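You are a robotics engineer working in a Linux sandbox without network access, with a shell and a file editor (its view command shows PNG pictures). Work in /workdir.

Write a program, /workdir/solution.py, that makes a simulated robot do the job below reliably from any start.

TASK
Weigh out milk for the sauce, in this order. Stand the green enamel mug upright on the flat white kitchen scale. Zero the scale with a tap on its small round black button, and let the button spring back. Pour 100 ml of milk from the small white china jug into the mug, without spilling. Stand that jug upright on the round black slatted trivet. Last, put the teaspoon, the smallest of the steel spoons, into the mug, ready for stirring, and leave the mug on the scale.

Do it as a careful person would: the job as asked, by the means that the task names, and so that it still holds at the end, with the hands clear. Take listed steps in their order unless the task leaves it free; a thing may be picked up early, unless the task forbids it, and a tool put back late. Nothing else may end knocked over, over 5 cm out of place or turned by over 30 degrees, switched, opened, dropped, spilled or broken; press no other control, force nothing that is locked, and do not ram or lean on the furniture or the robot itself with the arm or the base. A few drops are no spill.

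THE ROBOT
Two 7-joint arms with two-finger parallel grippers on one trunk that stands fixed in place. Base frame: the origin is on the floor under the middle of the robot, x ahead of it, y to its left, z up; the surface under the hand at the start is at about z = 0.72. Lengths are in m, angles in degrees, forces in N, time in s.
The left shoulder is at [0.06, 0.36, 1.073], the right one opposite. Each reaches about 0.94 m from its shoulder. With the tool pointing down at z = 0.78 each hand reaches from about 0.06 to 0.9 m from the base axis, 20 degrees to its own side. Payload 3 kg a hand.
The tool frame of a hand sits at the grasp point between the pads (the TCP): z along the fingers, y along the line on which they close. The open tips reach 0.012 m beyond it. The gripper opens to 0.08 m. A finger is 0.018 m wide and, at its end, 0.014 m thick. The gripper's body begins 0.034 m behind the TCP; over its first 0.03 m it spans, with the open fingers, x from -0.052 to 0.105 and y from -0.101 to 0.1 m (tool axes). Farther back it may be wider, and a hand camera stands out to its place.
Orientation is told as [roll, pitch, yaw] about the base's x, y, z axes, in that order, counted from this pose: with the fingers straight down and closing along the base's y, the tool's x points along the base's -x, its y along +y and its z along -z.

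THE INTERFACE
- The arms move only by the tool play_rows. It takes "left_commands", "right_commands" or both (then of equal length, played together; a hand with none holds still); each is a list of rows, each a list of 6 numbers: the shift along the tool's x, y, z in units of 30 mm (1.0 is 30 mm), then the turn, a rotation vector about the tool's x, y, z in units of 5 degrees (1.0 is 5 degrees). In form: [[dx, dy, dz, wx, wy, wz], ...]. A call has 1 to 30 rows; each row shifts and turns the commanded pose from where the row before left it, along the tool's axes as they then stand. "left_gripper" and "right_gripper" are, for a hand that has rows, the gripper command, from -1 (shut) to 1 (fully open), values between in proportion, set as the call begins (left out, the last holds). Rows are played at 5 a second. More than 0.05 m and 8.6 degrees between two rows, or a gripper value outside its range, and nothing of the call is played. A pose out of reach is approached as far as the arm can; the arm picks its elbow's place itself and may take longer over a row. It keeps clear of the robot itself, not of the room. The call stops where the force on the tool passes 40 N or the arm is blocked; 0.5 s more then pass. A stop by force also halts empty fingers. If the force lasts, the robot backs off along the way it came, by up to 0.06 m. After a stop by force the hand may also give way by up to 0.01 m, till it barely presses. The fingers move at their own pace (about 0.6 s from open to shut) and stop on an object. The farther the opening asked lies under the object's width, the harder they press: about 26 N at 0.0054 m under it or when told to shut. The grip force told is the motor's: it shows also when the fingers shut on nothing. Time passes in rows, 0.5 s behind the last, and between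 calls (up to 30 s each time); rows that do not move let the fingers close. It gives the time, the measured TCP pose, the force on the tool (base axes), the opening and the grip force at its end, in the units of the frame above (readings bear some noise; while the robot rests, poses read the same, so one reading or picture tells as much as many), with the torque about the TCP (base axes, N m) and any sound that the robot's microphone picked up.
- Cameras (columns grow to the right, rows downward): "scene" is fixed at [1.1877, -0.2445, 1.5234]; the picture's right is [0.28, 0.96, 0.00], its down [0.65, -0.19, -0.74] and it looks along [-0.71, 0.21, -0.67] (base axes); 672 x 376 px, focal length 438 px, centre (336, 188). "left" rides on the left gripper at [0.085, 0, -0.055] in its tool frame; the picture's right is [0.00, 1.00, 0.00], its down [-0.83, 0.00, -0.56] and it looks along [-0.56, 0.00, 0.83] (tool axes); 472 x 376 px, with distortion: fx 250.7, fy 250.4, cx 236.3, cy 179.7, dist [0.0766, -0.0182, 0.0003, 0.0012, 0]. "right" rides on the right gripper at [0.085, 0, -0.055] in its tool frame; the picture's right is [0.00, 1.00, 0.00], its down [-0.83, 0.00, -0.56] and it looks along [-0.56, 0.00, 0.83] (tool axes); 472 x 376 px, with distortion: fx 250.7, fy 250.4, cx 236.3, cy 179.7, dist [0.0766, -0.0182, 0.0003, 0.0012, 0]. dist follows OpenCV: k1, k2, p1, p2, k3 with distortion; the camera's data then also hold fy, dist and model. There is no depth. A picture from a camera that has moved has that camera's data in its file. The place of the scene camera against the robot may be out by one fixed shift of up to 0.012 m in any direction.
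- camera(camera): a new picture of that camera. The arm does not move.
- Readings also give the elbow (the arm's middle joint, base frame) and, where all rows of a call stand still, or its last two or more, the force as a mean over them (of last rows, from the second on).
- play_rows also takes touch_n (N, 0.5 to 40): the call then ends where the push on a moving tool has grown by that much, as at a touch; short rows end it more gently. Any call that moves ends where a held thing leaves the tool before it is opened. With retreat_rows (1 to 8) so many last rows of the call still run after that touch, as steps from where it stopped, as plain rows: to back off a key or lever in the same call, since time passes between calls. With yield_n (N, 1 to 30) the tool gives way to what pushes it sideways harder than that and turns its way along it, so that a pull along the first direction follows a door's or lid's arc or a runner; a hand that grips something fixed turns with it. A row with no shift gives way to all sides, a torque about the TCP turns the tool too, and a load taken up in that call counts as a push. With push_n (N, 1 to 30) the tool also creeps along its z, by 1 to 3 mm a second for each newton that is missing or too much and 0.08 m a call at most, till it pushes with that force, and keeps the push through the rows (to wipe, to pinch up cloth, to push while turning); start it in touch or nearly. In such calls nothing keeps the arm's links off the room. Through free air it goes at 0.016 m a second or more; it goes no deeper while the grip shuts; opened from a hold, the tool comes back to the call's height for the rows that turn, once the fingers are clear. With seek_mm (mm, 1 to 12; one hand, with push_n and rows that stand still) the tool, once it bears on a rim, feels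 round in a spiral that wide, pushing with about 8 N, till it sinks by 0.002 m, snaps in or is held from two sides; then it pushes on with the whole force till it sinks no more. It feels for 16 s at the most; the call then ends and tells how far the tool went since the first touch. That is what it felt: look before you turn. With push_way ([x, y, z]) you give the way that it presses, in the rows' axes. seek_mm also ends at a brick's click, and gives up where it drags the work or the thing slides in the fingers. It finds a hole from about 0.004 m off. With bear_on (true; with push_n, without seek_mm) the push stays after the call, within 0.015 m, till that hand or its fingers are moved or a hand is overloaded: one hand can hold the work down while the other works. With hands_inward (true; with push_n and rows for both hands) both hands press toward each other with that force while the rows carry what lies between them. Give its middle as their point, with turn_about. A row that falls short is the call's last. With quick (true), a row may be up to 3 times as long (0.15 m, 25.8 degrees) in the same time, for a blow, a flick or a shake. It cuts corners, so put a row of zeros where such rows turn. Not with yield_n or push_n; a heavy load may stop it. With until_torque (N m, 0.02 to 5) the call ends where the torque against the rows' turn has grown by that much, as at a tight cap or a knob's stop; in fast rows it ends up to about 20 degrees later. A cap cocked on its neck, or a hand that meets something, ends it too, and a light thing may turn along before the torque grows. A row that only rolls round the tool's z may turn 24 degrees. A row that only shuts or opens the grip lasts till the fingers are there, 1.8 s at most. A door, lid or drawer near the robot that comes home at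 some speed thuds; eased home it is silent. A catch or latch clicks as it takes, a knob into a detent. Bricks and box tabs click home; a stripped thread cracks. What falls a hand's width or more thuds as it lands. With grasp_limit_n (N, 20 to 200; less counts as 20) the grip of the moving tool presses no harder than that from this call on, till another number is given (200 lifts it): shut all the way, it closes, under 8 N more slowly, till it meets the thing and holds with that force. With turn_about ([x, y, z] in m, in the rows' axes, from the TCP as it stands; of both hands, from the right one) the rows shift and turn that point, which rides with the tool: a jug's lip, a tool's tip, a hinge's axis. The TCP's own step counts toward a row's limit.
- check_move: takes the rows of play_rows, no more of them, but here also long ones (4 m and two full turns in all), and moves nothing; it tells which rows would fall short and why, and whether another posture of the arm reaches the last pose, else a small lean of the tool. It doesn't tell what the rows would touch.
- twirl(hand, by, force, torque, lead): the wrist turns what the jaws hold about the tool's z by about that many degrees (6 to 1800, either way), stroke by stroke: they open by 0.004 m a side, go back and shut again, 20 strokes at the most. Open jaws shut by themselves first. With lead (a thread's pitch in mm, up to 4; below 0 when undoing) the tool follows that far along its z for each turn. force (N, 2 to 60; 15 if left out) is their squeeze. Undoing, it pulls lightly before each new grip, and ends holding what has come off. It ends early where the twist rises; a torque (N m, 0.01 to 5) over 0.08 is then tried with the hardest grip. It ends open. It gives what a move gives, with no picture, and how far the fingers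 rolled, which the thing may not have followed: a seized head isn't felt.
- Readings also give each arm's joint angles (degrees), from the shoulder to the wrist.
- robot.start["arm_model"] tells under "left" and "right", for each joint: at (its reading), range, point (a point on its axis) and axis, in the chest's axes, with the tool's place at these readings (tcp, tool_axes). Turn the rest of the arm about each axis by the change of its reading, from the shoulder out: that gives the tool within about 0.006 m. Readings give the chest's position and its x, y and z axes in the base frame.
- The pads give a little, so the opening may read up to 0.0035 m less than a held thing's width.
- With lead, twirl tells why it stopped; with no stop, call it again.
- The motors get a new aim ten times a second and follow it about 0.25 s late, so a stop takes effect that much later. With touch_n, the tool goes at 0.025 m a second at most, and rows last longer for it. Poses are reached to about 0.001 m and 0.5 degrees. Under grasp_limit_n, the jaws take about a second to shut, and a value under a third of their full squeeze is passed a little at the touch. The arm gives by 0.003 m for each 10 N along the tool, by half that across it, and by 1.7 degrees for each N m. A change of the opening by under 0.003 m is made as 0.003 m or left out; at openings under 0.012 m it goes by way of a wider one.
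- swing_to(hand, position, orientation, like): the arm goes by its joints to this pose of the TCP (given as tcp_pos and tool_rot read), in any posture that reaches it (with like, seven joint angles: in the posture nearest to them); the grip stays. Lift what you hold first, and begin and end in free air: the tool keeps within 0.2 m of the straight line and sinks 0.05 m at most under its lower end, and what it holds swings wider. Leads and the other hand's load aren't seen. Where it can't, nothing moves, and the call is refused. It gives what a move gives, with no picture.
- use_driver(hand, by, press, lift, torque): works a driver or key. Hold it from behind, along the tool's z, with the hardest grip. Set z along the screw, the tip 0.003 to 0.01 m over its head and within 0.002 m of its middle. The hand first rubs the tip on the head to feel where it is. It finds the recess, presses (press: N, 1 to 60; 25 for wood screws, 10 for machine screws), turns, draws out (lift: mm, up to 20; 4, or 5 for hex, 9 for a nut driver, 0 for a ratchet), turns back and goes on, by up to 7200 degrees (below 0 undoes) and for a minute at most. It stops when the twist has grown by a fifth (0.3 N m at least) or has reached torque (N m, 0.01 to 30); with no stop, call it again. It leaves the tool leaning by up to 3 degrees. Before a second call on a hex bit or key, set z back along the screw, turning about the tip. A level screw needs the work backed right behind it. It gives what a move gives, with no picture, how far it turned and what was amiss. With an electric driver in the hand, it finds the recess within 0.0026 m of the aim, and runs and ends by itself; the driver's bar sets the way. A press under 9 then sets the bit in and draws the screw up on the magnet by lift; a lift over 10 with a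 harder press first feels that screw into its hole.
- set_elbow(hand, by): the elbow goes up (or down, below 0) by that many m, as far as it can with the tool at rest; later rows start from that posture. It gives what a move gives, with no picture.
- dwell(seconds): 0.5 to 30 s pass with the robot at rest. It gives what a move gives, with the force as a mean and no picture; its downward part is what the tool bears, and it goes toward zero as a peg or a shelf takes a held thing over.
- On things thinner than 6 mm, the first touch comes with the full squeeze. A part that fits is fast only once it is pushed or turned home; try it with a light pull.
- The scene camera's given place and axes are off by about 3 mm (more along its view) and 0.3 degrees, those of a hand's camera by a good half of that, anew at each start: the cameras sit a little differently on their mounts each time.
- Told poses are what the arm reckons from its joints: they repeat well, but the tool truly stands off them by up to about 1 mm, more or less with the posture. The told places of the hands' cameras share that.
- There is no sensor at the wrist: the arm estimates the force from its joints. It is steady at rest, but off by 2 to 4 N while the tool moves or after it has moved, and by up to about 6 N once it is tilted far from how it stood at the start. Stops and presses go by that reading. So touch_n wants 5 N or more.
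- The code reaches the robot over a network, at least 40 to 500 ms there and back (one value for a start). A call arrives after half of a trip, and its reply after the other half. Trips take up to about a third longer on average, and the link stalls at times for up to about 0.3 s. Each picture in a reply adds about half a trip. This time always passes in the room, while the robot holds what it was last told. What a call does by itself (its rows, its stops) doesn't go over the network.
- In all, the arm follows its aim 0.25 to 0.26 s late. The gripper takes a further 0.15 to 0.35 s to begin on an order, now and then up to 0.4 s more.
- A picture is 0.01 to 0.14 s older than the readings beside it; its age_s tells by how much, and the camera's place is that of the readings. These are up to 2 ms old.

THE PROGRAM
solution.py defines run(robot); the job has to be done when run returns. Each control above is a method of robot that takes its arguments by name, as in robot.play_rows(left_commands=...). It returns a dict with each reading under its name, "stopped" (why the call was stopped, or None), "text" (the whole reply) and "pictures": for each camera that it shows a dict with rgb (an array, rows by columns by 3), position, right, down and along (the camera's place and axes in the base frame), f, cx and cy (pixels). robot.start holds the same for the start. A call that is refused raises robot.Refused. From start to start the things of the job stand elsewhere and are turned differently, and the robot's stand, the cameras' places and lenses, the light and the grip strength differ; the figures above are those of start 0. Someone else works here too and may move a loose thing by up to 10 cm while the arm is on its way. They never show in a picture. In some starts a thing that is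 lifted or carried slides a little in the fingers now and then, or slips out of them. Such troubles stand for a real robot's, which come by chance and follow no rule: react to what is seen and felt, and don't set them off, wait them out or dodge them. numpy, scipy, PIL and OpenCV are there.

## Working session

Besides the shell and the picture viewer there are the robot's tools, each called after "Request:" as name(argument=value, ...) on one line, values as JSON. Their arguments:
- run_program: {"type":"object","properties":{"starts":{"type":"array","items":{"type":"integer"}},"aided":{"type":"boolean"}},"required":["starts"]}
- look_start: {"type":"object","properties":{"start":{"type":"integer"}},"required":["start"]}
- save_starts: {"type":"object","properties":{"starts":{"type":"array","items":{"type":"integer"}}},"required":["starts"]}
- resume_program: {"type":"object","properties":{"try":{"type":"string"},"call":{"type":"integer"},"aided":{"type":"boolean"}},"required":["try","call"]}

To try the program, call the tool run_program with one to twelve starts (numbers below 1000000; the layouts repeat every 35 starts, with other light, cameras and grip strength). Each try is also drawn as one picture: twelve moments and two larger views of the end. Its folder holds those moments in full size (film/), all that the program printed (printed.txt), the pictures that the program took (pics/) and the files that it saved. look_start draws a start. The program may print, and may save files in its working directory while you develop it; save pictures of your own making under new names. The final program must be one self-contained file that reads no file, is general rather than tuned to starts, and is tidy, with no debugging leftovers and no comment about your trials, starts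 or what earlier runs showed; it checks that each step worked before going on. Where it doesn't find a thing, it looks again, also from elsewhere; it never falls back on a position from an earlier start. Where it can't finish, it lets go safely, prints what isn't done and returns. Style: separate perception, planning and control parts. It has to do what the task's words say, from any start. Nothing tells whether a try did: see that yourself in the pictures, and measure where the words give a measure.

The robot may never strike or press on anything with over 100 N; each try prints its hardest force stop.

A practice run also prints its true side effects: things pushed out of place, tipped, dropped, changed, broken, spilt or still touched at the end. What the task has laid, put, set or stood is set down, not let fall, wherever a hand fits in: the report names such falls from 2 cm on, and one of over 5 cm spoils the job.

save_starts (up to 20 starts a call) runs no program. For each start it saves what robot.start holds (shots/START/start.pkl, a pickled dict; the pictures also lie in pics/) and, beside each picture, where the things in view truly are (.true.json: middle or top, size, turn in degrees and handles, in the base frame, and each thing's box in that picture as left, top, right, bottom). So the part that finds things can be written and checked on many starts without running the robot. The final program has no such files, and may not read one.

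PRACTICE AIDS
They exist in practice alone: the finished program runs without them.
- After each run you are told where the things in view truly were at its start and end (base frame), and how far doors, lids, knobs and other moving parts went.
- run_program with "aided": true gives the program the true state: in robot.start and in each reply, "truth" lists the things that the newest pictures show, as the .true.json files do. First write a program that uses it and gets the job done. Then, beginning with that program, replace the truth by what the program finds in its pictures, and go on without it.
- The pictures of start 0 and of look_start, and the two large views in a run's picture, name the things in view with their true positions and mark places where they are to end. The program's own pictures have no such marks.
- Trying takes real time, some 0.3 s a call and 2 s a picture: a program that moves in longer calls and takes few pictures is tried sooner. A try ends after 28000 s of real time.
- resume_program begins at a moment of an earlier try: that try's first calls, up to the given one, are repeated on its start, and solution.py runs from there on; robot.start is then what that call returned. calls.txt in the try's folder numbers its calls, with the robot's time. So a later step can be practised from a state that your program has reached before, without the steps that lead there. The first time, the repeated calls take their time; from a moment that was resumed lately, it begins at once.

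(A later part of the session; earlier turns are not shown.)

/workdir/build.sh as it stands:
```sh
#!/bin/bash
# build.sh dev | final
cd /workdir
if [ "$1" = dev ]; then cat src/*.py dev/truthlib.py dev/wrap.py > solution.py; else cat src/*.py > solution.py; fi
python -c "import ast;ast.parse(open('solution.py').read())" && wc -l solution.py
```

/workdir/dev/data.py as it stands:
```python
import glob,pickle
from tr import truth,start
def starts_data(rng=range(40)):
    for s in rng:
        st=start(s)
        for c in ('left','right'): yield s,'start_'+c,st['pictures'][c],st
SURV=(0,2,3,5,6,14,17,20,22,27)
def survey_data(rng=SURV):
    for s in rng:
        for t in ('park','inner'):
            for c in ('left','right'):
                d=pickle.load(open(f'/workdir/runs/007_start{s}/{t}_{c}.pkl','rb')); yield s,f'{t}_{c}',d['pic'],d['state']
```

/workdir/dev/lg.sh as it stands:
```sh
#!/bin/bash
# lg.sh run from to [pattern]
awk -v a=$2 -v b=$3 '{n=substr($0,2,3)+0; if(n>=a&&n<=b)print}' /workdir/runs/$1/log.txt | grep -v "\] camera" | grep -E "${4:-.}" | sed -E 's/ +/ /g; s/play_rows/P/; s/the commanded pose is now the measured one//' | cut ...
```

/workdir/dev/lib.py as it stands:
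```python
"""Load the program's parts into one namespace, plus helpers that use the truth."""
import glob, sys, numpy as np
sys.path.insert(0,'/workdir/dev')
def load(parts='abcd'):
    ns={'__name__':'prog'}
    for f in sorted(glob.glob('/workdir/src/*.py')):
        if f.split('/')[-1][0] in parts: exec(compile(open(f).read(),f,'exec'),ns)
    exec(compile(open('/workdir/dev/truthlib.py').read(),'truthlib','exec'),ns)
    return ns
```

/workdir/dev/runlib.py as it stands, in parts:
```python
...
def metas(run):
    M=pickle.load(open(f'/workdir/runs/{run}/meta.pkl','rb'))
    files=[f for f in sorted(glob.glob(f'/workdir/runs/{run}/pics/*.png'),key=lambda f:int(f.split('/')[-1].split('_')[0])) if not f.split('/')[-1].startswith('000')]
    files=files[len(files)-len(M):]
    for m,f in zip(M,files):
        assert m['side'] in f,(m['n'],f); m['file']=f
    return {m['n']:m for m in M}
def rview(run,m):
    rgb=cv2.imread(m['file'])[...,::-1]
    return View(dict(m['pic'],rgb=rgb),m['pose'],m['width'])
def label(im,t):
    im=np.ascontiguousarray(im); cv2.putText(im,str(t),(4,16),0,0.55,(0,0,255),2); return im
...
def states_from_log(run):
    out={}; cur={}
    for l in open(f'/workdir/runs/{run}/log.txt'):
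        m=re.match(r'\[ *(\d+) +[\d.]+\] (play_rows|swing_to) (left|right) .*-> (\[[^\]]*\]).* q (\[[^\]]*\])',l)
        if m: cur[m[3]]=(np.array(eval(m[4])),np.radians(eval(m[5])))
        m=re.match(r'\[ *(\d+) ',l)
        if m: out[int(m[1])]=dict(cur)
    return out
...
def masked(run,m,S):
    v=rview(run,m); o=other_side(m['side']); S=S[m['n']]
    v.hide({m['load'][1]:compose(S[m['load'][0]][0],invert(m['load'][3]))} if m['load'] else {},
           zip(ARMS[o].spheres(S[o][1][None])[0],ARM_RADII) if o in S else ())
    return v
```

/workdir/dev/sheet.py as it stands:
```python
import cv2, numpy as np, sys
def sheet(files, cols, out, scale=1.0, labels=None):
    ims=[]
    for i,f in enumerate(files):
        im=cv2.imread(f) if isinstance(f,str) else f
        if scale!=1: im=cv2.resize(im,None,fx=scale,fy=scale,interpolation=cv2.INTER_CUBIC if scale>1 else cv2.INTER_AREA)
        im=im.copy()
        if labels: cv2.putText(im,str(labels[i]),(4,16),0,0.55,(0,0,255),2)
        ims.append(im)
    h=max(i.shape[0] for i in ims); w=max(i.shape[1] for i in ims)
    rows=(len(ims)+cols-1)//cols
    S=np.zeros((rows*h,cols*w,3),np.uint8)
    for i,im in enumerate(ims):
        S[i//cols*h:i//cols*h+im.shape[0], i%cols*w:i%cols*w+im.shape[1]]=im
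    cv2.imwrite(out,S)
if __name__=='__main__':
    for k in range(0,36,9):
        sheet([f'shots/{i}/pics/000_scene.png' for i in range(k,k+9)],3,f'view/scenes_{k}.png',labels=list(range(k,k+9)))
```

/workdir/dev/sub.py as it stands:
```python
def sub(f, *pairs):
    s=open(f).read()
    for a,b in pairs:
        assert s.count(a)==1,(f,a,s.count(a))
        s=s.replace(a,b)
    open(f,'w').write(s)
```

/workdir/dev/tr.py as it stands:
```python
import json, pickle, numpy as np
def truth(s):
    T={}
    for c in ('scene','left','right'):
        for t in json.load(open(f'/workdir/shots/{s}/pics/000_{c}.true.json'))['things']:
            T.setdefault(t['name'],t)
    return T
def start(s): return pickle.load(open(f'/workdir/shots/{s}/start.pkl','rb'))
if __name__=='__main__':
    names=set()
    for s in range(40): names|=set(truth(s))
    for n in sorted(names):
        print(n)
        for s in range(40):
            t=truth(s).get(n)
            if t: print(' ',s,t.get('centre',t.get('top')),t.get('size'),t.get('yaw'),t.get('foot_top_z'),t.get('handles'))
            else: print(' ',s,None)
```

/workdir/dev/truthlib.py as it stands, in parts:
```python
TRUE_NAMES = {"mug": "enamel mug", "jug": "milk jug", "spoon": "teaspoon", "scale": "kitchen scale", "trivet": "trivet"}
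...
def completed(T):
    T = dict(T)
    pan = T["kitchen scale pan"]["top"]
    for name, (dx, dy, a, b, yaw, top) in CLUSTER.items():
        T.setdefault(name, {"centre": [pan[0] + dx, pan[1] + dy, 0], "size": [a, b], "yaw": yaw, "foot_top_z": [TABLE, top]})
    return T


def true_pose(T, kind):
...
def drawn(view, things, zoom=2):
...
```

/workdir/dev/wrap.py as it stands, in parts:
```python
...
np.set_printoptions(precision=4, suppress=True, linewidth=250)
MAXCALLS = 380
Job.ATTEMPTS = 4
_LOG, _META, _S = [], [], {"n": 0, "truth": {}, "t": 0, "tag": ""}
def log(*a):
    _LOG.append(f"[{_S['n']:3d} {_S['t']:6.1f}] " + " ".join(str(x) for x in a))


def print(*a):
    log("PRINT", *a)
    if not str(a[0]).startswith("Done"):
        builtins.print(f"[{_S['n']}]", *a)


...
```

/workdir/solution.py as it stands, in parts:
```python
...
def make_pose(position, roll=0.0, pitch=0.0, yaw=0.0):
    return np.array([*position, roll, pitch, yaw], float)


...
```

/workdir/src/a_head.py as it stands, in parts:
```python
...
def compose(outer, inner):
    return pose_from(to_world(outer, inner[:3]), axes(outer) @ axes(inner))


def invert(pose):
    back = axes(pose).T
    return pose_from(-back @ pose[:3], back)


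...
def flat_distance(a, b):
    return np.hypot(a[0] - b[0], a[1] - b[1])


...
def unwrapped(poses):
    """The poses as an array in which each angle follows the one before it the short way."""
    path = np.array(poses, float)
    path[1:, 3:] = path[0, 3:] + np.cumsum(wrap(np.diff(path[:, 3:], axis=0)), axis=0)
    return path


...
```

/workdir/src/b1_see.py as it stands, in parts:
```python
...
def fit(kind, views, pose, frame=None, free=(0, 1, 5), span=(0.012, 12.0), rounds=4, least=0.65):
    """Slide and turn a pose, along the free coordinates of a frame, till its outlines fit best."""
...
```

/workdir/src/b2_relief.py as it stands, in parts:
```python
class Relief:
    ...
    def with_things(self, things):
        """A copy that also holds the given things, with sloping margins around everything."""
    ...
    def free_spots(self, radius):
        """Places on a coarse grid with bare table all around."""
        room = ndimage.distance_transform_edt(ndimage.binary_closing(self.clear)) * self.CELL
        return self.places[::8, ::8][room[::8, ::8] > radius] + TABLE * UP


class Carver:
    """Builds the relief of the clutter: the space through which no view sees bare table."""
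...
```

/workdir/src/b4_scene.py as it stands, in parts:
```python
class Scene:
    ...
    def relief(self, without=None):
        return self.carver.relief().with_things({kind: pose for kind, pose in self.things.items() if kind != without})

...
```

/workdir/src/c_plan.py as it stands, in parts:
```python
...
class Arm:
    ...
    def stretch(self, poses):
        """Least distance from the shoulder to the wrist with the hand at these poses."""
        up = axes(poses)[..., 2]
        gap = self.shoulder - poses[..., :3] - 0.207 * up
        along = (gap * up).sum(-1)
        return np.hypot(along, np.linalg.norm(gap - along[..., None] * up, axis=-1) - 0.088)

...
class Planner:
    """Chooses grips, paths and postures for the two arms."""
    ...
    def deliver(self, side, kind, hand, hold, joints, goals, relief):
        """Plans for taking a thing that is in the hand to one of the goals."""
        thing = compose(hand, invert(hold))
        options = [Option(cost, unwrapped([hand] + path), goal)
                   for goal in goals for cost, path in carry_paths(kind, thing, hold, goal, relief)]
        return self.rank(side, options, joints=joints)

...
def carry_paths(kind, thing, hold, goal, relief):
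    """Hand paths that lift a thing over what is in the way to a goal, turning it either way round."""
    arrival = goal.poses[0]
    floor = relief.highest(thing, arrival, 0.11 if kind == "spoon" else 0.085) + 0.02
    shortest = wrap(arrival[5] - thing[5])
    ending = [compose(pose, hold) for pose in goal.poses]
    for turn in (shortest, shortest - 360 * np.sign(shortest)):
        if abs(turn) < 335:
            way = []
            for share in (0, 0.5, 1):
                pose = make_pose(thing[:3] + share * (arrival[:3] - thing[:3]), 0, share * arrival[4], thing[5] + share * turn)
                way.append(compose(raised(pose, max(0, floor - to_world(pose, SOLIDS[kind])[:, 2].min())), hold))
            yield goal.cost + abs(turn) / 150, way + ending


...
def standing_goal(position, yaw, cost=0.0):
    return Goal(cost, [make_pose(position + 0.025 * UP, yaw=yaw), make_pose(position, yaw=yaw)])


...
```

```bash
cd /workdir/dev; cat > t_aside.py <<'E'
from runlib import *
from data import *
run,s,n=sys.argv[1],int(sys.argv[2]),int(sys.argv[3])
M=metas(run); S=states_from_log(run); m=M[n]; side,kind,grip,hold=m['load'][:4]; pose,q=S[n][side]
P=Planner(start(s)); T=completed(truth(s)); th=dict(m['things']); origin=true_pose(T,kind)
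base=Carver([rview(run,M[k]) for k in list(M)[:4]],{k:true_pose(T,k) for k in TRUE_NAMES}).relief()
r=base.with_things({k:v for k,v in th.items() if k!=kind})
spots=sorted(r.free_spots(0.07),key=lambda p:flat_distance(p,origin)); print(len(spots),pose,np.degrees(q),compose(pose,invert(hold)))
goals=[standing_goal(p,origin[5]+t,10*flat_distance(p,origin)) for p,t in product(spots[:36:3],range(0,360,45))]
ps=P.deliver(side,kind,pose,hold,q,goals,r); print(len(ps),ps and (ps[0].cost,ps[0].path))
c,path=next(carry_paths(kind,compose(pose,invert(hold)),hold,goals[0],r)); print(unwrapped([pose]+path),P.arms[side].stretch(np.array(path)))
E
python t_aside.py 011_start9 9 171; python t_aside.py 011_start9 9 175
```

```text
129 [  0.7641  -0.0023   0.9368  -0.6    -36.2    -59.3   ] [ -5.  48.  37.  90.  -6.  21. -39.] [  0.7559   0.0109   0.8869   0.8703  56.1984 121.0689]
0 []
[[  0.7641  -0.0023   0.9368  -0.6    -36.2    -59.3   ]
 [  0.7817  -0.032    0.9018  -0.      20.     -58.9311]
 [  0.596    0.1439   0.8549  -0.      20.     -55.9656]
 [  0.4102   0.32     0.8549  -0.      20.     -53.    ]
 [  0.4102   0.32     0.7599  -0.      20.     -53.    ]
 [  0.4102   0.32     0.7349  -0.      20.     -53.    ]] [0.8007 0.5537 0.3196 0.3334 0.3414]
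129 [  0.7185   0.0217   1.0005  -0.6    -36.3    -59.3   ] [-14.  35.  44. 103.  -2.  21. -40.] [  0.7103   0.0348   0.9506   0.8715  56.2984 121.0698]
0 []
[[  0.7185   0.0217   1.0005  -0.6    -36.3    -59.3   ]
 [  0.7362  -0.0081   0.9654  -0.      20.     -58.9302]
 [  0.5732   0.1559   0.8626  -0.      20.     -55.9651]
 [  0.4102   0.32     0.8549  -0.      20.     -53.    ]
 [  0.4102   0.32     0.7599  -0.      20.     -53.    ]
 [  0.4102   0.32     0.7349  -0.      20.     -53.    ]] [0.7563 0.5281 0.3196 0.3334 0.3414]
```

```bash
cd /workdir/dev; export OMP_NUM_THREADS=1; (python t_plan.py t $(seq 0 17) > /tmp/a.txt 2>&1 &  python t_plan.py t $(seq 18 34) > /tmp/b.txt 2>&1; wait); cat /tmp/a.txt /tmp/b.txt | sed -E 's/ +/ /g'
```

```text
0 [0.775 0.095] mug l0.5/r2.5 tap l0.8/r0.8 [-11. 0. 50.] jug l1.9/NONE wr5.6 tNONE spoon l0.7/NONE [ 0. 20. 180.] 56 5s
1 [0.625 0.095] mug l0.8/r0.5 tap l0.8/r0.6 [-11. 0. 50.] jug l0.6/r0.6 wr5.6 tNONE wl5.4 tr4.0 spoon l3.2/r3.2 [ 0. -0. 180.] 74 8s
2 [0.725 0.145] mug l0.0/NONE tap l0.8/r0.8 [-11. 0. 0.] jug l7.3/NONE (stop 12 l7.4/r1.2 6s) l0.4/NONE wr5.6 tl2.8 spoon l0.6/r2.2 [ 0. 20. 180.] 56 11s
3 [0.825 0.045] mug l1.3/NONE tap l2.0/r1.4 [-18. 0. 70.] jug l2.3/NONE wr5.5 tNONE spoon l2.7/NONE [ 0. -0. 180.] 74 4s
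4 [0.625 0.145] mug l0.2/r0.2 tap l0.8/r0.6 [-11. 0. 50.] jug l0.5/r0.7 wr5.6 tNONE wl5.5 tr2.3 spoon l2.9/NONE [ 0. 30. 180.] 56 6s
5 [0.625 0.145] mug l0.3/r0.2 tap l0.8/r0.6 [-11. 0. 50.] jug l0.7/r0.7 wr5.6 tNONE wl5.5 tr3.5 spoon l20.5/NONE (stop 12 l4.1/r4.2 20s) l0.9/r0.7 [ 0. 20. 180.] 56 28s
6 [0.625 0.195] mug l2.7/r1.1 tap l0.8/r0.8 [-11. 0. 60.] jug l2.0/r1.3 wr6.0 tl0.2 wl5.6 tr3.2 spoon NONE/NONE (stop 12 l6.2/NONE 21s) l0.7/r1.3 [ 0. 20. 180.] 56 28s
7 [0.625 0.145] mug l0.4/r0.3 tap l0.8/r0.6 [-11. 0. 50.] jug l1.0/r1.4 wr5.6 tNONE wl5.5 tr9.1 spoon l7.7/r1.6 [ 0. 30. 180.] 56 7s
8 [0.825 0.045] mug l0.4/NONE tap l2.0/r1.4 [-18. 0. 70.] jug l3.1/NONE wr5.6 tNONE spoon l0.6/NONE [ 0. 20. 180.] 56 4s
9 [0.725 0.045] mug l0.3/r0.3 tap l0.8/r0.6 [-11. 0. 20.] jug l1.8/r1.7 wr5.6 tNONE wl5.2 tr3.7 spoon l0.6/r1.2 [ 0. 20. 180.] 56 8s
10 [0.625 0.145] mug l0.7/r0.7 tap l0.8/r0.6 [-11. 0. 50.] jug l1.3/r2.4 wr5.6 tl0.3 wl5.5 tr1.5 spoon l1.7/NONE [ 0. 30. 180.] 56 6s
11 [0.625 0.095] mug l1.0/r1.1 tap l0.8/r0.6 [-11. 0. 50.] jug l2.4/NONE wr5.6 tl1.2 spoon l6.7/r2.7 [ 0. -0. 180.] 68 6s
12 [0.675 0.095] mug l0.3/r0.3 tap l0.8/r0.7 [-11. 0. 50.] jug l0.7/r0.7 wr5.6 tNONE wl5.3 tr2.6 spoon l8.0/NONE (stop 12 l2.0/NONE 20s) l0.7/r1.1 [ 0. 20. 180.] 56 28s
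13 [0.625 0.145] mug l0.5/r2.2 tap l0.8/r0.6 [-11. 0. 50.] jug l2.0/r1.9 wr5.6 tl0.3 wl5.5 tr4.1 spoon l0.7/r1.1 [ 0. 20. 180.] 56 7s
14 [0.625 0.195] mug l0.5/r0.4 tap l0.8/r0.7 [-11. 0. 50.] jug l2.4/r1.5 wr6.0 tNONE wl5.6 tr2.3 spoon l7.1/NONE (stop 12 l1.9/r5.6 20s) l0.7/r0.8 [ 0. 20. 180.] 56 27s
15 [0.675 0.195] mug l2.3/r4.5 tap l0.7/r0.8 [-11. 0. 0.] jug l1.1/NONE wr5.6 tNONE spoon NONE/r9.4 (stop 12 l3.7/r4.7 19s) l0.6/r2.0 [ 0. 20. 180.] 56 25s
16 [0.675 0.095] mug l0.2/r0.5 tap l0.8/r0.7 [-11. 0. 50.] jug l1.1/r1.7 wr5.6 tNONE wl5.3 tr1.2 spoon l5.4/NONE (stop 12 l4.8/r2.6 18s) l1.0/r0.7 [ 0. 20. 180.] 56 25s
17 [0.625 0.095] mug l1.1/r1.1 tap l0.8/r0.6 [-11. 0. 50.] jug l1.1/r4.0 wr5.6 tNONE wl5.4 tr1.0 spoon NONE/NONE (stop 12 l3.0/NONE 18s) l0.6/r1.0 [ 0. 20. 180.] 56 25s
18 [0.675 0.145] mug l0.8/r0.9 tap l0.8/r0.7 [-11. 0. 50.] jug l1.2/r3.0 wr5.6 tl1.7 wl5.4 tr4.8 spoon l8.9/NONE (stop 12 l3.3/NONE 21s) l0.7/r1.3 [ 0. 20. 180.] 56 29s
19 [0.725 0.145] mug l0.4/NONE tap l0.8/r0.8 [-11. 0. 0.] jug l0.6/NONE wr5.6 tNONE spoon l0.7/NONE [ 0. 20. 180.] 56 4s
20 [0.775 0.095] mug l0.3/NONE tap l0.8/r0.8 [-11. 0. 50.] jug NONE/NONE (stop 12 NONE/r1.0 6s) l0.4/NONE wr5.6 tNONE spoon l0.6/NONE [ 0. 20. 180.] 56 10s
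21 [0.625 0.195] mug l1.0/r1.2 tap l0.8/r0.7 [-11. 0. 50.] jug l1.7/r1.3 wr6.0 tl0.2 wl5.6 tNONE spoon l9.2/NONE (stop 12 l2.9/NONE 19s) l0.7/r1.2 [ 0. 20. 180.] 56 26s
22 [0.625 0.095] mug l1.4/r0.8 tap l0.8/r0.6 [-11. 0. 50.] jug l1.3/r3.4 wr5.6 tNONE wl5.4 tr4.7 spoon l9.2/r14.0 (stop 12 l1.2/r6.1 20s) l0.6/r1.1 [ 0. 20. 180.] 56 29s
23 [0.625 0.195] mug l0.2/r0.3 tap l0.8/r0.7 [-11. 0. 50.] jug l1.7/r2.1 wr5.6 tNONE wl5.6 tr4.0 spoon NONE/NONE (stop 12 l3.5/NONE 20s) l0.7/r1.3 [ 0. 20. 180.] 56 29s
24 [0.625 0.195] mug l1.5/r1.0 tap l0.8/r0.7 [-11. 0. 50.] jug l0.8/r1.1 wr5.8 tl0.4 wl5.6 tr1.5 spoon l0.7/r2.4 [ 0. 20. 180.] 56 7s
25 [0.625 0.195] mug l1.0/r1.2 tap l0.8/r0.7 [-11. 0. 50.] jug l1.8/r7.3 wr5.8 tl6.8 wl5.6 tNONE spoon NONE/NONE (stop 12 l6.0/NONE 18s) l0.7/r1.7 [ 0. 20. 180.] 56 25s
26 [0.625 0.145] mug l0.3/r0.4 tap l0.8/r0.6 [-11. 0. 50.] jug l1.1/r4.8 wr5.6 tl4.8 wl5.5 tr4.7 spoon l0.7/r0.9 [ 0. 20. 180.] 56 7s
27 [0.825 0.145] mug l0.7/NONE tap l1.9/r2.3 [ 11. 14. -100.] jug l0.9/NONE wr5.6 tNONE spoon l0.6/NONE [ 0. 20. 180.] 56 4s
28 [0.625 0.145] mug l1.1/r1.1 tap l0.8/r0.6 [-11. 0. 50.] jug l7.4/r1.5 wr5.6 tNONE wl5.5 tr8.3 spoon l7.1/NONE (stop 12 l3.5/NONE 18s) l0.7/r1.1 [ 0. 20. 180.] 56 25s
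29 [0.625 0.195] mug l1.0/r3.1 tap l0.8/r0.7 [-11. 0. 50.] jug l1.2/r3.0 wr5.6 tl0.3 wl5.2 tr6.8 spoon NONE/r8.4 (stop 12 l5.3/r6.1 18s) l0.7/r1.3 [ 0. 20. 180.] 56 24s
30 [0.675 0.145] mug l1.1/r1.3 tap l0.8/r0.7 [-11. 0. 50.] jug l0.8/r0.9 wr5.6 tl0.3 wl5.4 tr6.8 spoon l1.0/NONE [ 0. 20. 180.] 56 6s
31 [0.675 0.145] mug l0.2/r0.4 tap l0.8/r0.7 [-11. 0. 50.] jug l0.5/r0.6 wr5.6 tNONE wl5.4 tr0.7 spoon NONE/NONE (stop 12 l3.5/NONE 19s) l0.7/r1.3 [ 0. 20. 180.] 56 25s
32 [0.625 0.145] mug l1.3/r1.0 tap l0.8/r0.6 [-11. 0. 50.] jug l1.6/r9.0 wr5.6 tNONE wl5.2 tr8.8 spoon l0.6/r1.1 [ 0. 20. 180.] 56 6s
33 [0.725 0.145] mug l1.1/NONE tap l0.8/r0.8 [-11. 0. 0.] jug l0.7/NONE wr5.6 tNONE spoon l6.5/NONE (stop 12 l5.6/r5.7 20s) [ 0. 30. 180.] 56 24s
34 [0.675 0.195] mug l0.8/NONE tap l0.7/r0.8 [-11. 0. 0.] jug l1.2/NONE wr5.6 tNONE spoon l2.5/NONE [ 0. 30. 180.] 56 4s
```

```bash
cd /workdir/dev; python - <<'E'
from sub import sub
sub('/workdir/src/c_plan.py',
('''                pose = make_pose(thing[:3] + share * (arrival[:3] - thing[:3]), 0, share * arrival[4], thing[5] + share * turn)
''','''                pose = thing + share * np.r_[(arrival - thing)[:5], turn]
'''))
E
python t_aside.py 011_start9 9 171 | head -3; cd ..; sed -i 's/^MAXCALLS = 380/MAXCALLS = 520/; s/^Job.ATTEMPTS = 4/Job.ATTEMPTS = 5/' dev/wrap.py; ./build.sh dev; python -m pyflakes solution.py 2>/dev/null | head
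```

```text
129 [  0.7641  -0.0023   0.9368  -0.6    -36.2    -59.3   ] [ -5.  48.  37.  90.  -6.  21. -39.] [  0.7559   0.0109   0.8869   0.8703  56.1984 121.0689]
27 (np.float64(0.2049782837865293), array([[  0.7641,  -0.0023,   0.9368,  -0.6   , -36.2   , -59.3   ],
       [  0.7641,  -0.0023,   0.9414,  -0.6   , -36.2   , -59.3   ],
1897 solution.py
```

Request:
run_program(starts=[9,24,0,13], aided=true)

```text
start 9: the program ran to its end; ended at 446 s after 223 calls; force stops 0; side effects: none; picture: runs/012_start9/film.png
truly, at the start (base frame, m): enamel mug middle [0.426, -0.059, 0.76], turned 77.0 degrees; kitchen scale pan top [0.743, 0.045, 0.738], turned -90.0 degrees; kitchen scale tare button middle [0.639, -0.01, 0.739], slid to -0.0 (shut 0.0, open 0.002); milk jug middle [0.462, -0.18, 0.77], turned 180.0 degrees; trivet top [0.391, -0.339, 0.738], turned -84.0 degrees; teaspoon middle [0.38, 0.344, 0.727], turned 127.0 degrees; ladle middle [0.76, 0.3, 0.764], turned 180.0 degrees; serving spoon middle [0.76, 0.2, 0.731], turned 180.0 degrees; kitchen scale middle [0.725, 0.045, 0.729], turned -90.0 degrees; groundnut bowl middle [0.675, -0.15, 0.754], turned 180.0 degrees; salt dish middle [0.785, -0.32, 0.743], turned 180.0 degrees
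truly, at the end (base frame, m): enamel mug middle [0.729, 0.058, 0.778], turned 120.0 degrees; kitchen scale pan top [0.743, 0.045, 0.738], turned -90.0 degrees; kitchen scale tare button middle [0.639, -0.01, 0.739], slid to -0.0 (shut 0.0, open 0.002); milk jug middle [0.407, -0.326, 0.788], turned 40.0 degrees; teaspoon middle [0.744, 0.035, 0.794], turned 119.0 degrees; trivet middle [0.391, -0.339, 0.729], turned -84.0 degrees
truly, parts that move: kitchen scale tare button slides from 0 (shut) to 2 (open) mm: -0 at the start, -0 to -0 on the way, -0 at the end; dial turns from 0 (shut) to 355 (open) degrees: 0 at the start, 0 to 0 on the way, 0 at the end
[133] Trying again: the mug is not under the jug.
left: [] milk 101 t 445.8 calls 223 cpu 52

start 24: the program ran to its end; ended at 378 s after 236 calls; force stops 0; side effects: none; picture: runs/012_start24/film.png
truly, at the start (base frame, m): enamel mug middle [0.261, 0.101, 0.76], turned -113.0 degrees; kitchen scale pan top [0.643, 0.195, 0.738], turned -90.0 degrees; kitchen scale tare button middle [0.539, 0.14, 0.739], slid to -0.0 (shut 0.0, open 0.002); milk jug middle [0.363, -0.053, 0.77], turned -56.0 degrees; trivet top [0.411, -0.271, 0.738], turned 151.0 degrees; teaspoon middle [0.464, 0.211, 0.727], turned 70.0 degrees; groundnut bowl middle [0.575, 0.0, 0.754], turned 180.0 degrees; mortar middle [0.725, -0.025, 0.765], turned 180.0 degrees; salt dish middle [0.685, -0.17, 0.743], turned 180.0 degrees; bowl of boiled managu middle [0.655, -0.35, 0.76], turned 180.0 degrees; trivet middle [0.411, -0.271, 0.729], turned 151.0 degrees; ladle middle [0.66, 0.45, 0.764], turned 180.0 degrees; serving spoon middle [0.66, 0.35, 0.731], turned 180.0 degrees; kitchen scale middle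 [0.625, 0.195, 0.729], turned -90.0 degrees; lid middle [0.835, -0.415, 0.823], turned -100.0 degrees
truly, at the end (base frame, m): enamel mug middle [0.63, 0.207, 0.778], turned 115.0 degrees; kitchen scale pan top [0.643, 0.195, 0.738], turned -90.0 degrees; kitchen scale tare button middle [0.539, 0.14, 0.739], slid to -0.0 (shut 0.0, open 0.002); milk jug middle [0.427, -0.267, 0.788], turned 20.0 degrees; teaspoon middle [0.634, 0.177, 0.795], turned 80.0 degrees; trivet middle [0.411, -0.271, 0.729], turned 151.0 degrees; ladle middle [0.66, 0.45, 0.764], turned 180.0 degrees
truly, parts that move: kitchen scale tare button slides from 0 (shut) to 2 (open) mm: -0 at the start, -0 to -0 on the way, -0 at the end; front left ring knob turns from 0 (shut) to 160 (open) degrees: 0 at the start, 0 to 0 on the way, 0 at the end; dial turns from 0 (shut) to 355 (open) degrees: 0 at the start, 0 to 0 on the way, 0 at the end
[15] Trying again: the mug is not in view.
left: [] milk 102 t 377.6 calls 236 cpu 64

start 0: the program ran to its end; ended at 428 s after 260 calls; force stops 0; side effects: none; picture: runs/012_start0/film.png
truly, at the start (base frame, m): enamel mug middle [0.486, 0.269, 0.76], turned -173.0 degrees; kitchen scale pan top [0.793, 0.095, 0.738], turned -90.0 degrees; kitchen scale tare button middle [0.689, 0.04, 0.739], slid to -0.0 (shut 0.0, open 0.002); milk jug middle [0.439, 0.046, 0.77], turned -140.0 degrees; trivet top [0.566, -0.355, 0.738], turned 111.0 degrees; teaspoon middle [0.486, 0.389, 0.727], turned -141.0 degrees; groundnut bowl middle [0.725, -0.1, 0.754], turned 180.0 degrees; ladle middle [0.81, 0.35, 0.764], turned 180.0 degrees
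truly, at the end (base frame, m): enamel mug middle [0.778, 0.108, 0.778], turned 122.0 degrees; kitchen scale pan top [0.793, 0.095, 0.738], turned -90.0 degrees; kitchen scale tare button middle [0.689, 0.04, 0.739], slid to -0.0 (shut 0.0, open 0.002); milk jug middle [0.581, -0.355, 0.788], turned 0.0 degrees; teaspoon middle [0.795, 0.104, 0.794], turned -140.0 degrees
truly, parts that move: kitchen scale tare button slides from 0 (shut) to 2 (open) mm: -0 at the start, -0 to -0 on the way, -0 at the end; dial turns from 0 (shut) to 355 (open) degrees: 0 at the start, 0 to 0 on the way, 0 at the end
[44] Trying again: the mug is not in view.
left: [] milk 102 t 428.4 calls 260 cpu 75

start 13: the program ran to its end; ended at 382 s after 233 calls; force stops 0; side effects: none; picture: runs/012_start13/film.png
truly, at the start (base frame, m): enamel mug middle [0.424, 0.351, 0.76], turned -174.0 degrees; kitchen scale pan top [0.643, 0.145, 0.738], turned -90.0 degrees; kitchen scale tare button middle [0.539, 0.09, 0.739], slid to -0.0 (shut 0.0, open 0.002); milk jug middle [0.56, -0.231, 0.77], turned 179.0 degrees; trivet top [0.375, -0.261, 0.738], turned 168.0 degrees; teaspoon middle [0.396, 0.122, 0.727], turned 130.0 degrees; groundnut bowl middle [0.575, -0.05, 0.754], turned 180.0 degrees; mortar middle [0.725, -0.075, 0.765], turned 180.0 degrees; salt dish middle [0.685, -0.22, 0.743], turned 180.0 degrees; trivet middle [0.375, -0.261, 0.729], turned 168.0 degrees; bowl of boiled managu middle [0.655, -0.4, 0.76], turned 180.0 degrees; ladle middle [0.66, 0.4, 0.764], turned 180.0 degrees; kitchen scale middle [0.625, 0.145, 0.729], turned -90.0 degrees; pestle middle [0.775, 0.13, 0.739], turned -85.0 degrees
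truly, at the end (base frame, m): enamel mug middle [0.626, 0.159, 0.778], turned 125.0 degrees; kitchen scale pan top [0.643, 0.145, 0.738], turned -90.0 degrees; kitchen scale tare button middle [0.539, 0.09, 0.739], slid to -0.0 (shut 0.0, open 0.002); milk jug middle [0.387, -0.261, 0.788], turned 0.0 degrees; trivet top [0.375, -0.261, 0.738], turned 168.0 degrees; teaspoon middle [0.645, 0.14, 0.794], turned 138.0 degrees; trivet middle [0.375, -0.261, 0.729], turned 168.0 degrees; ladle middle [0.66, 0.4, 0.764], turned 180.0 degrees
truly, parts that move: kitchen scale tare button slides from 0 (shut) to 2 (open) mm: -0 at the start, -0 to -0 on the way, -0 at the end; dial turns from 0 (shut) to 355 (open) degrees: 0 at the start, 0 to 0 on the way, 0 at the end; front left ring knob turns from 0 (shut) to 160 (open) degrees: 0 at the start, 0 to 0 on the way, 0 at the end
left: [] milk 104 t 381.5 calls 233 cpu 55
```

View /workdir/runs/012_start0/film.png

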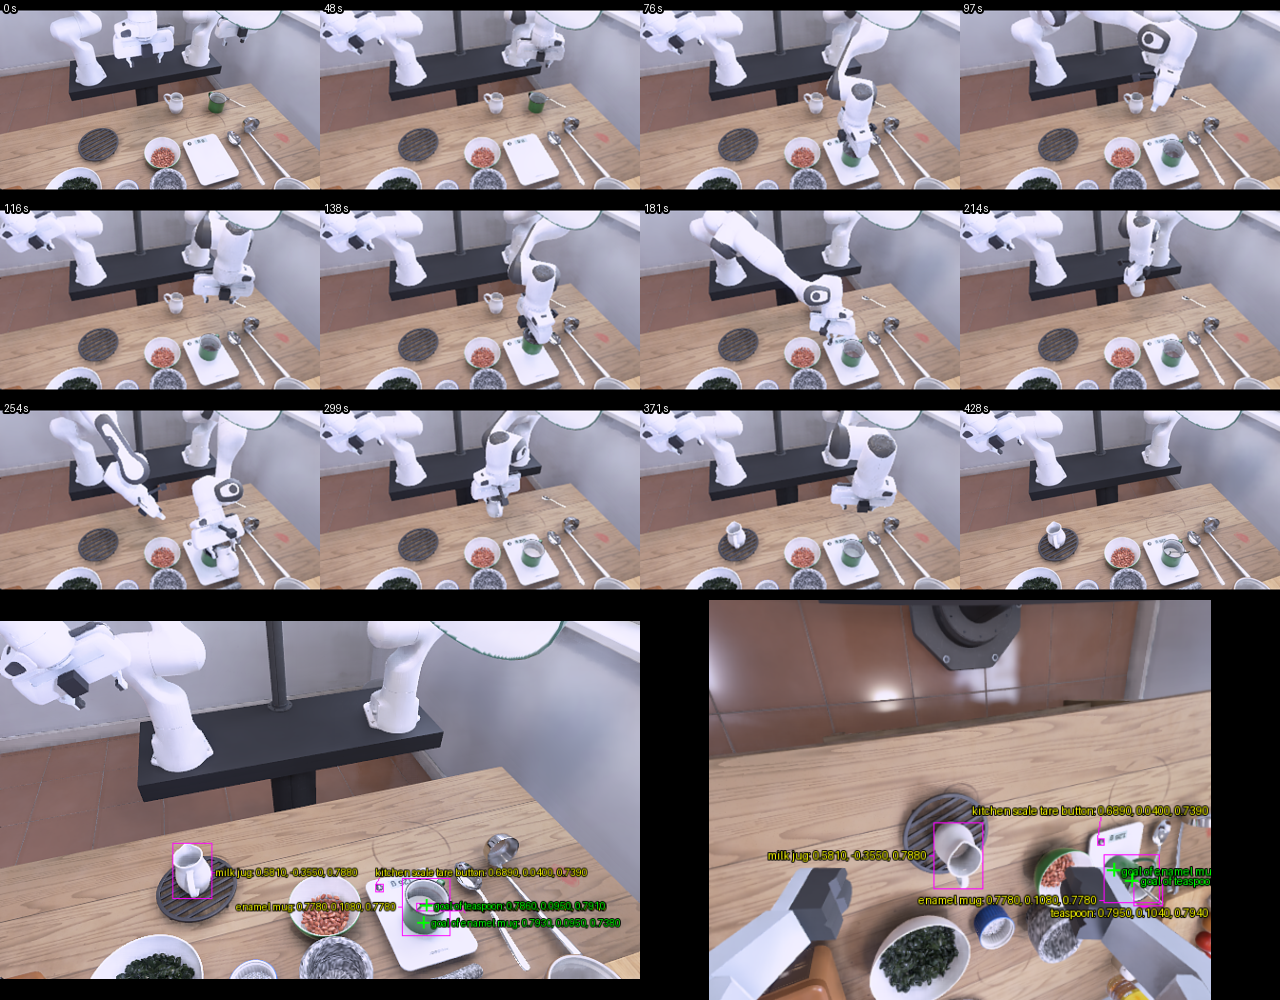

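```bash
cd /workdir/dev; ./lg.sh 012_start9 120 165 "READ|INPLACE|PRINT|SEE|STOP"; echo; ./lg.sh 012_start24 10 24 "PRINT|SEE|STOP"; echo; ./lg.sh 012_start0 36 52 "READ|INPLACE|PRINT|SEE|STOP"; for r in 9 24 0 13; do grep -h INPLACE ../runs/012_start$r/log.txt | awk '{print $(NF-13>0?0:0)}' | sed -E 's/.*INPLACE ([a-z]+) ([A-Za-z]+) ([0-9.]+).*/\1:\2:\3/' | tr '\n' ' '; echo; done
```

```text
[121 244.6] INPLACE mug True 0.42 err [-0.4 2.2 0. ] [ 0. 0. -0.7] tilt 0
[121 244.6] READ 86
[124 247.4] INPLACE mug True 0.4 err [-0.4 2.2 0. ] [ 0. 0. -0.7] tilt 0
[124 247.4] READ 95
[127 250.5] INPLACE mug False 0.4 err [-0.4 2.2 0. ] [ 0. 0. -0.7] tilt 0
[133 267.3] PRINT Trying again: the mug is not under the jug.
[143 287.8] P right 16 {'touch_n': 6} -> [0.4607, -0.1605, 0.8074, 0.0, -0.1, -134.9] w 0.061 g 21.5 F [0.2, 0.7, -3.3] q [-43, 36, 61, 142, -62, 36, -156] STOP stopped in row 11 (right hand
[146 293.2] SEE jug 0.83 [ 0.4613 -0.1615 0.72 0. -0. -134.9134] err [-0.4 -1.1 0. ] [0. 0. 0.1] tilt 0
[152 308.7] SEE mug 0.55 [ 0.7374 0.0459 0.738 0. -0. 119.156 ] err [0.4 1.7 0. ] [ 0. 0. -0.8] tilt 0
[156 314.4] SEE scale 0.84 [ 0.7264 0.0449 0.72 0. -0. 0.0574] err [ 1.4 -0.1 0. ] [0. 0. 0.1] tilt 0
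[156 314.4] SEE mug 0.58 [ 0.7368 0.0461 0.738 0. -0. 119.1449] err [-0.2 1.9 0. ] [ 0. 0. -0.9] tilt 0
[156 314.4] READ 101
[156 314.4] PRINT Done: pour 100 ml of milk
[160 323.2] SEE jug 0.88 [ 0.4611 -0.1618 0.72 0. -0. -135.0008] err [-0.5 -1.4 0. ] [ 0. 0. -0.] tilt 0
[162 326.1] SEE jug 0.88 [ 0.4608 -0.1625 0.72 0. -0. -134.9291] err [-0.8 -2.1 0. ] [0. 0. 0.1] tilt 0

[ 10 17.2] SEE scale 0.94 [ 0.6264 0.1958 0.72 0. -0. 0.1275] notruth
[ 10 17.2] SEE trivet 0.77 [ 0.4099 -0.2709 0.72 0. -0. 0. ] err [-1.1 0.1 0. ] [0. 0. 0.] tilt 0
[ 10 17.2] SEE mug 0.63 [ 0.2682 0.1139 0.72 0. -0. -113.6864] err [ 0.9 -1.8 0. ] [ 0. 0. -0.7] tilt 0
[ 10 17.2] SEE jug 0.85 [ 0.3539 -0.0388 0.72 0. -0. 123.8448] err [ 0.7 -0.3 0. ] [ 0. 0. -0.2] tilt 0
[ 10 17.2] SEE spoon 0.7 [ 0.4644 0.2098 0.72 0. -0. 70.8755] err [ 0.4 -1.2 0. ] [0. 0. 0.9] tilt 0
[ 13 52.7] SEE mug 0.57 [ 0.269 0.1133 0.72 0. -0. -114.751 ] err [ 1.8 -2.4 0. ] [ 0. 0. -1.8] tilt 0
[ 15 54.8] SEE mug 0.12 [ 0.2062 0.0979 0.72 0. -0. -63.6107] err [-144.1 3.1 0. ] [ 0. 0. 49.4] tilt 0
[ 15 54.8] PRINT Trying again: the mug is not in view.
[ 20 67.7] SEE mug 0.71 [ 0.3485 0.0943 0.72 0. -0. -111.294 ] err [-1.8 -0.4 0. ] [0. 0. 1.7] tilt 0
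[ 24 77.8] SEE mug 0.66 [ 0.3492 0.0944 0.72 0. -0. -112.0589] err [-1.1 -0.4 0. ] [0. 0. 0.9] tilt 0

[ 38 87.0] SEE scale 0.83 [ 0.7761 0.0945 0.72 0. -0. 0.0263] err [ 1.1 -0.5 0. ] [0. 0. 0.] tilt 0
[ 38 87.0] SEE mug 0.51 [ 0.7851 0.0953 0.738 0. -0. 121.5978] err [-2.4 0.9 0. ] [ 0. 0. -0.4] tilt 0
[ 38 87.0] READ 140
[ 38 87.0] PRINT Done: stand the mug on the scale
[ 39 87.0] SEE scale 0.84 [ 0.7761 0.0944 0.72 0. -0. 0.0075] err [ 1.1 -0.6 0. ] [0. 0. 0.] tilt 0
[ 39 87.0] SEE mug 0.53 [ 0.7851 0.0953 0.738 0. -0. 121.5841] err [-2.3 0.8 0. ] [ 0. 0. -0.4] tilt 0
[ 39 87.0] READ 140
[ 44 98.6] SEE scale 0.95 [ 0.7761 0.095 0.72 0. -0. 0.1746] err [1.1 0. 0. ] [0. 0. 0.2] tilt 0
[ 44 98.6] INPLACE mug False 0.26 err [27.7 -0.2 0. ] [ 0. 0. -0.4] tilt 0
[ 44 98.6] SEE mug 0.14 [ 0.7169 -0.0675 0.72 0. -0. 26.0462] err [ -40.6 -162.9 -18. ] [ 0. 0. -96.] tilt 0
[ 44 98.6] PRINT Trying again: the mug is not in view.
[ 49 111.0] SEE mug 0.56 [ 0.7558 0.0959 0.738 0. -0. 121.9135] err [-1.6 0.5 0. ] [ 0. 0. -0.1] tilt 0
scale:True:0.4 mug:True:0.27 mug:True:0.53 mug:True:0.53 mug:True:0.53 mug:True:0.53 mug:True:0.53 mug:True:0.53 mug:True:0.53 mug:True:0.53 mug:True:0.53 mug:True:0.53 mug:True:0.53 mug:True:0.53 mug:True:0.51 mug:True:0.48 mug:True:0.45 mug:True:0.42 mug:True:0.4 mug:False:0.4 trivet:True:0.64 mug:None:0.0 mug:True:0.65 trivet:True:1.0 
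scale:True:0.31 mug:True:0.28 mug:True:0.64 mug:True:0.66 mug:True:0.66 mug:True:0.66 mug:True:0.66 mug:True:0.66 mug:True:0.66 mug:True:0.62 mug:True:0.62 mug:True:0.64 mug:True:0.64 mug:True:0.66 mug:True:0.66 mug:True:0.57 mug:True:0.54 mug:True:0.51 mug:True:0.5 mug:True:0.5 mug:True:0.48 mug:True:0.48 mug:True:0.63 trivet:True:0.64 mug:None:0.0 mug:True:0.92 trivet:True:1.0 
scale:True:0.63 mug:False:0.26 scale:True:0.53 mug:True:1.0 mug:True:0.86 mug:True:1.0 mug:True:1.0 mug:True:0.99 mug:True:0.95 mug:True:0.93 mug:True:0.91 mug:True:0.91 mug:True:0.91 mug:True:0.91 mug:True:0.86 mug:True:0.85 mug:True:0.83 mug:True:0.83 mug:True:0.84 mug:True:0.82 mug:True:0.74 mug:True:0.75 mug:True:0.74 mug:True:0.74 mug:True:0.84 trivet:True:0.62 mug:None:0.0 mug:True:0.6 trivet:True:1.0 
scale:True:0.36 mug:True:1.0 mug:True:0.64 mug:True:0.64 mug:True:0.64 mug:True:0.64 mug:True:0.63 mug:True:0.63 mug:True:0.64 mug:True:0.64 mug:True:0.56 mug:True:0.52 mug:True:0.49 mug:True:0.47 mug:True:0.43 mug:True:0.42 mug:True:0.28 mug:None:0.22 mug:None:0.19 mug:None:0.19 mug:None:0.19 mug:None:0.19 mug:None:0.19 mug:True:0.43 trivet:True:0.62 mug:None:0.02 mug:True:0.92 trivet:True:1.0 
```

```bash
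cd /workdir/dev; cat > t_inp.py <<'E'
from runlib import *
import re
ims=[]
for run in sys.argv[2:]:
    M=metas(run); S=states_from_log(run); out=[]
    for l in open(f'/workdir/runs/{run}/log.txt'):
        g=re.match(r'\[ *(\d+) .*INPLACE (\w+) (\w+)',l)
        if not g or g[3]=='None': continue
        n,kind=int(g[1]),g[2]; m=M[n]; v=masked(run,m,S); p=m['things'][kind]
        f=fit(kind,[v],p,rounds=3,least=0.2); out.append(f'{n}{kind[0]}:{f.score:.2f}/{1000*flat_distance(f.pose,p):.0f}'+('!' if g[3]=='False' else ''))
        if g[3]=='False' or str(n) in sys.argv[1].split(','): ims.append(label(drawn(v,[(kind,f.pose)],1),f'{run} {n}'))
    print(run,*out)
if ims: sheet(ims,3,'/workdir/view/a.png')
E
python t_inp.py 124 012_start9 012_start24 012_start0 012_start13
```

```text
012_start9 29s:0.96/2 44m:0.59/4 76m:0.69/5 79m:0.72/5 82m:0.73/5 85m:0.73/5 88m:0.72/5 91m:0.71/5 94m:0.72/5 97m:0.70/5 100m:0.69/5 103m:0.73/4 106m:0.73/4 109m:0.73/4 112m:0.73/4 115m:0.74/4 118m:0.75/4 121m:0.61/10 124m:0.54/12 127m:0.47/13! 176t:0.89/1 209m:0.68/3 221t:0.71/0
012_start24 40s:0.74/1 66m:0.67/4 108m:0.70/3 111m:0.71/3 114m:0.71/3 117m:0.70/3 120m:0.69/3 123m:0.69/3 126m:0.67/3 129m:0.68/3 132m:0.66/3 135m:0.66/3 138m:0.72/2 141m:0.71/3 144m:0.67/3 147m:0.71/3 150m:0.65/3 153m:0.66/3 156m:0.65/3 159m:0.55/2 162m:0.58/2 165m:0.56/2 169m:0.69/3 184t:0.93/2 218m:0.66/2 234t:0.78/1
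012_start0 29s:0.91/2 44m:0.06/7! 69s:0.92/2 83m:0.51/2 114m:0.75/3 117m:0.70/3 120m:0.70/3 123m:0.73/3 126m:0.74/3 129m:0.74/3 132m:0.75/3 135m:0.76/3 138m:0.75/3 141m:0.74/3 144m:0.77/3 147m:0.77/3 150m:0.76/3 153m:0.79/3 156m:0.78/3 159m:0.76/4 162m:0.74/4 165m:0.74/3 168m:0.74/3 171m:0.74/3 175m:0.76/3 215t:0.92/5 246m:0.75/5 258t:0.80/1
012_start13 31s:0.96/3 57m:0.64/3 100m:0.47/4 103m:0.53/4 106m:0.54/4 109m:0.56/4 112m:0.54/4 115m:0.52/4 118m:0.51/4 121m:0.49/4 124m:0.46/4 127m:0.60/4 130m:0.65/4 133m:0.32/2 136m:0.56/4 139m:0.31/0 142m:0.31/0 164m:0.63/4 179t:0.79/1 215m:0.68/8 231t:0.78/0
```

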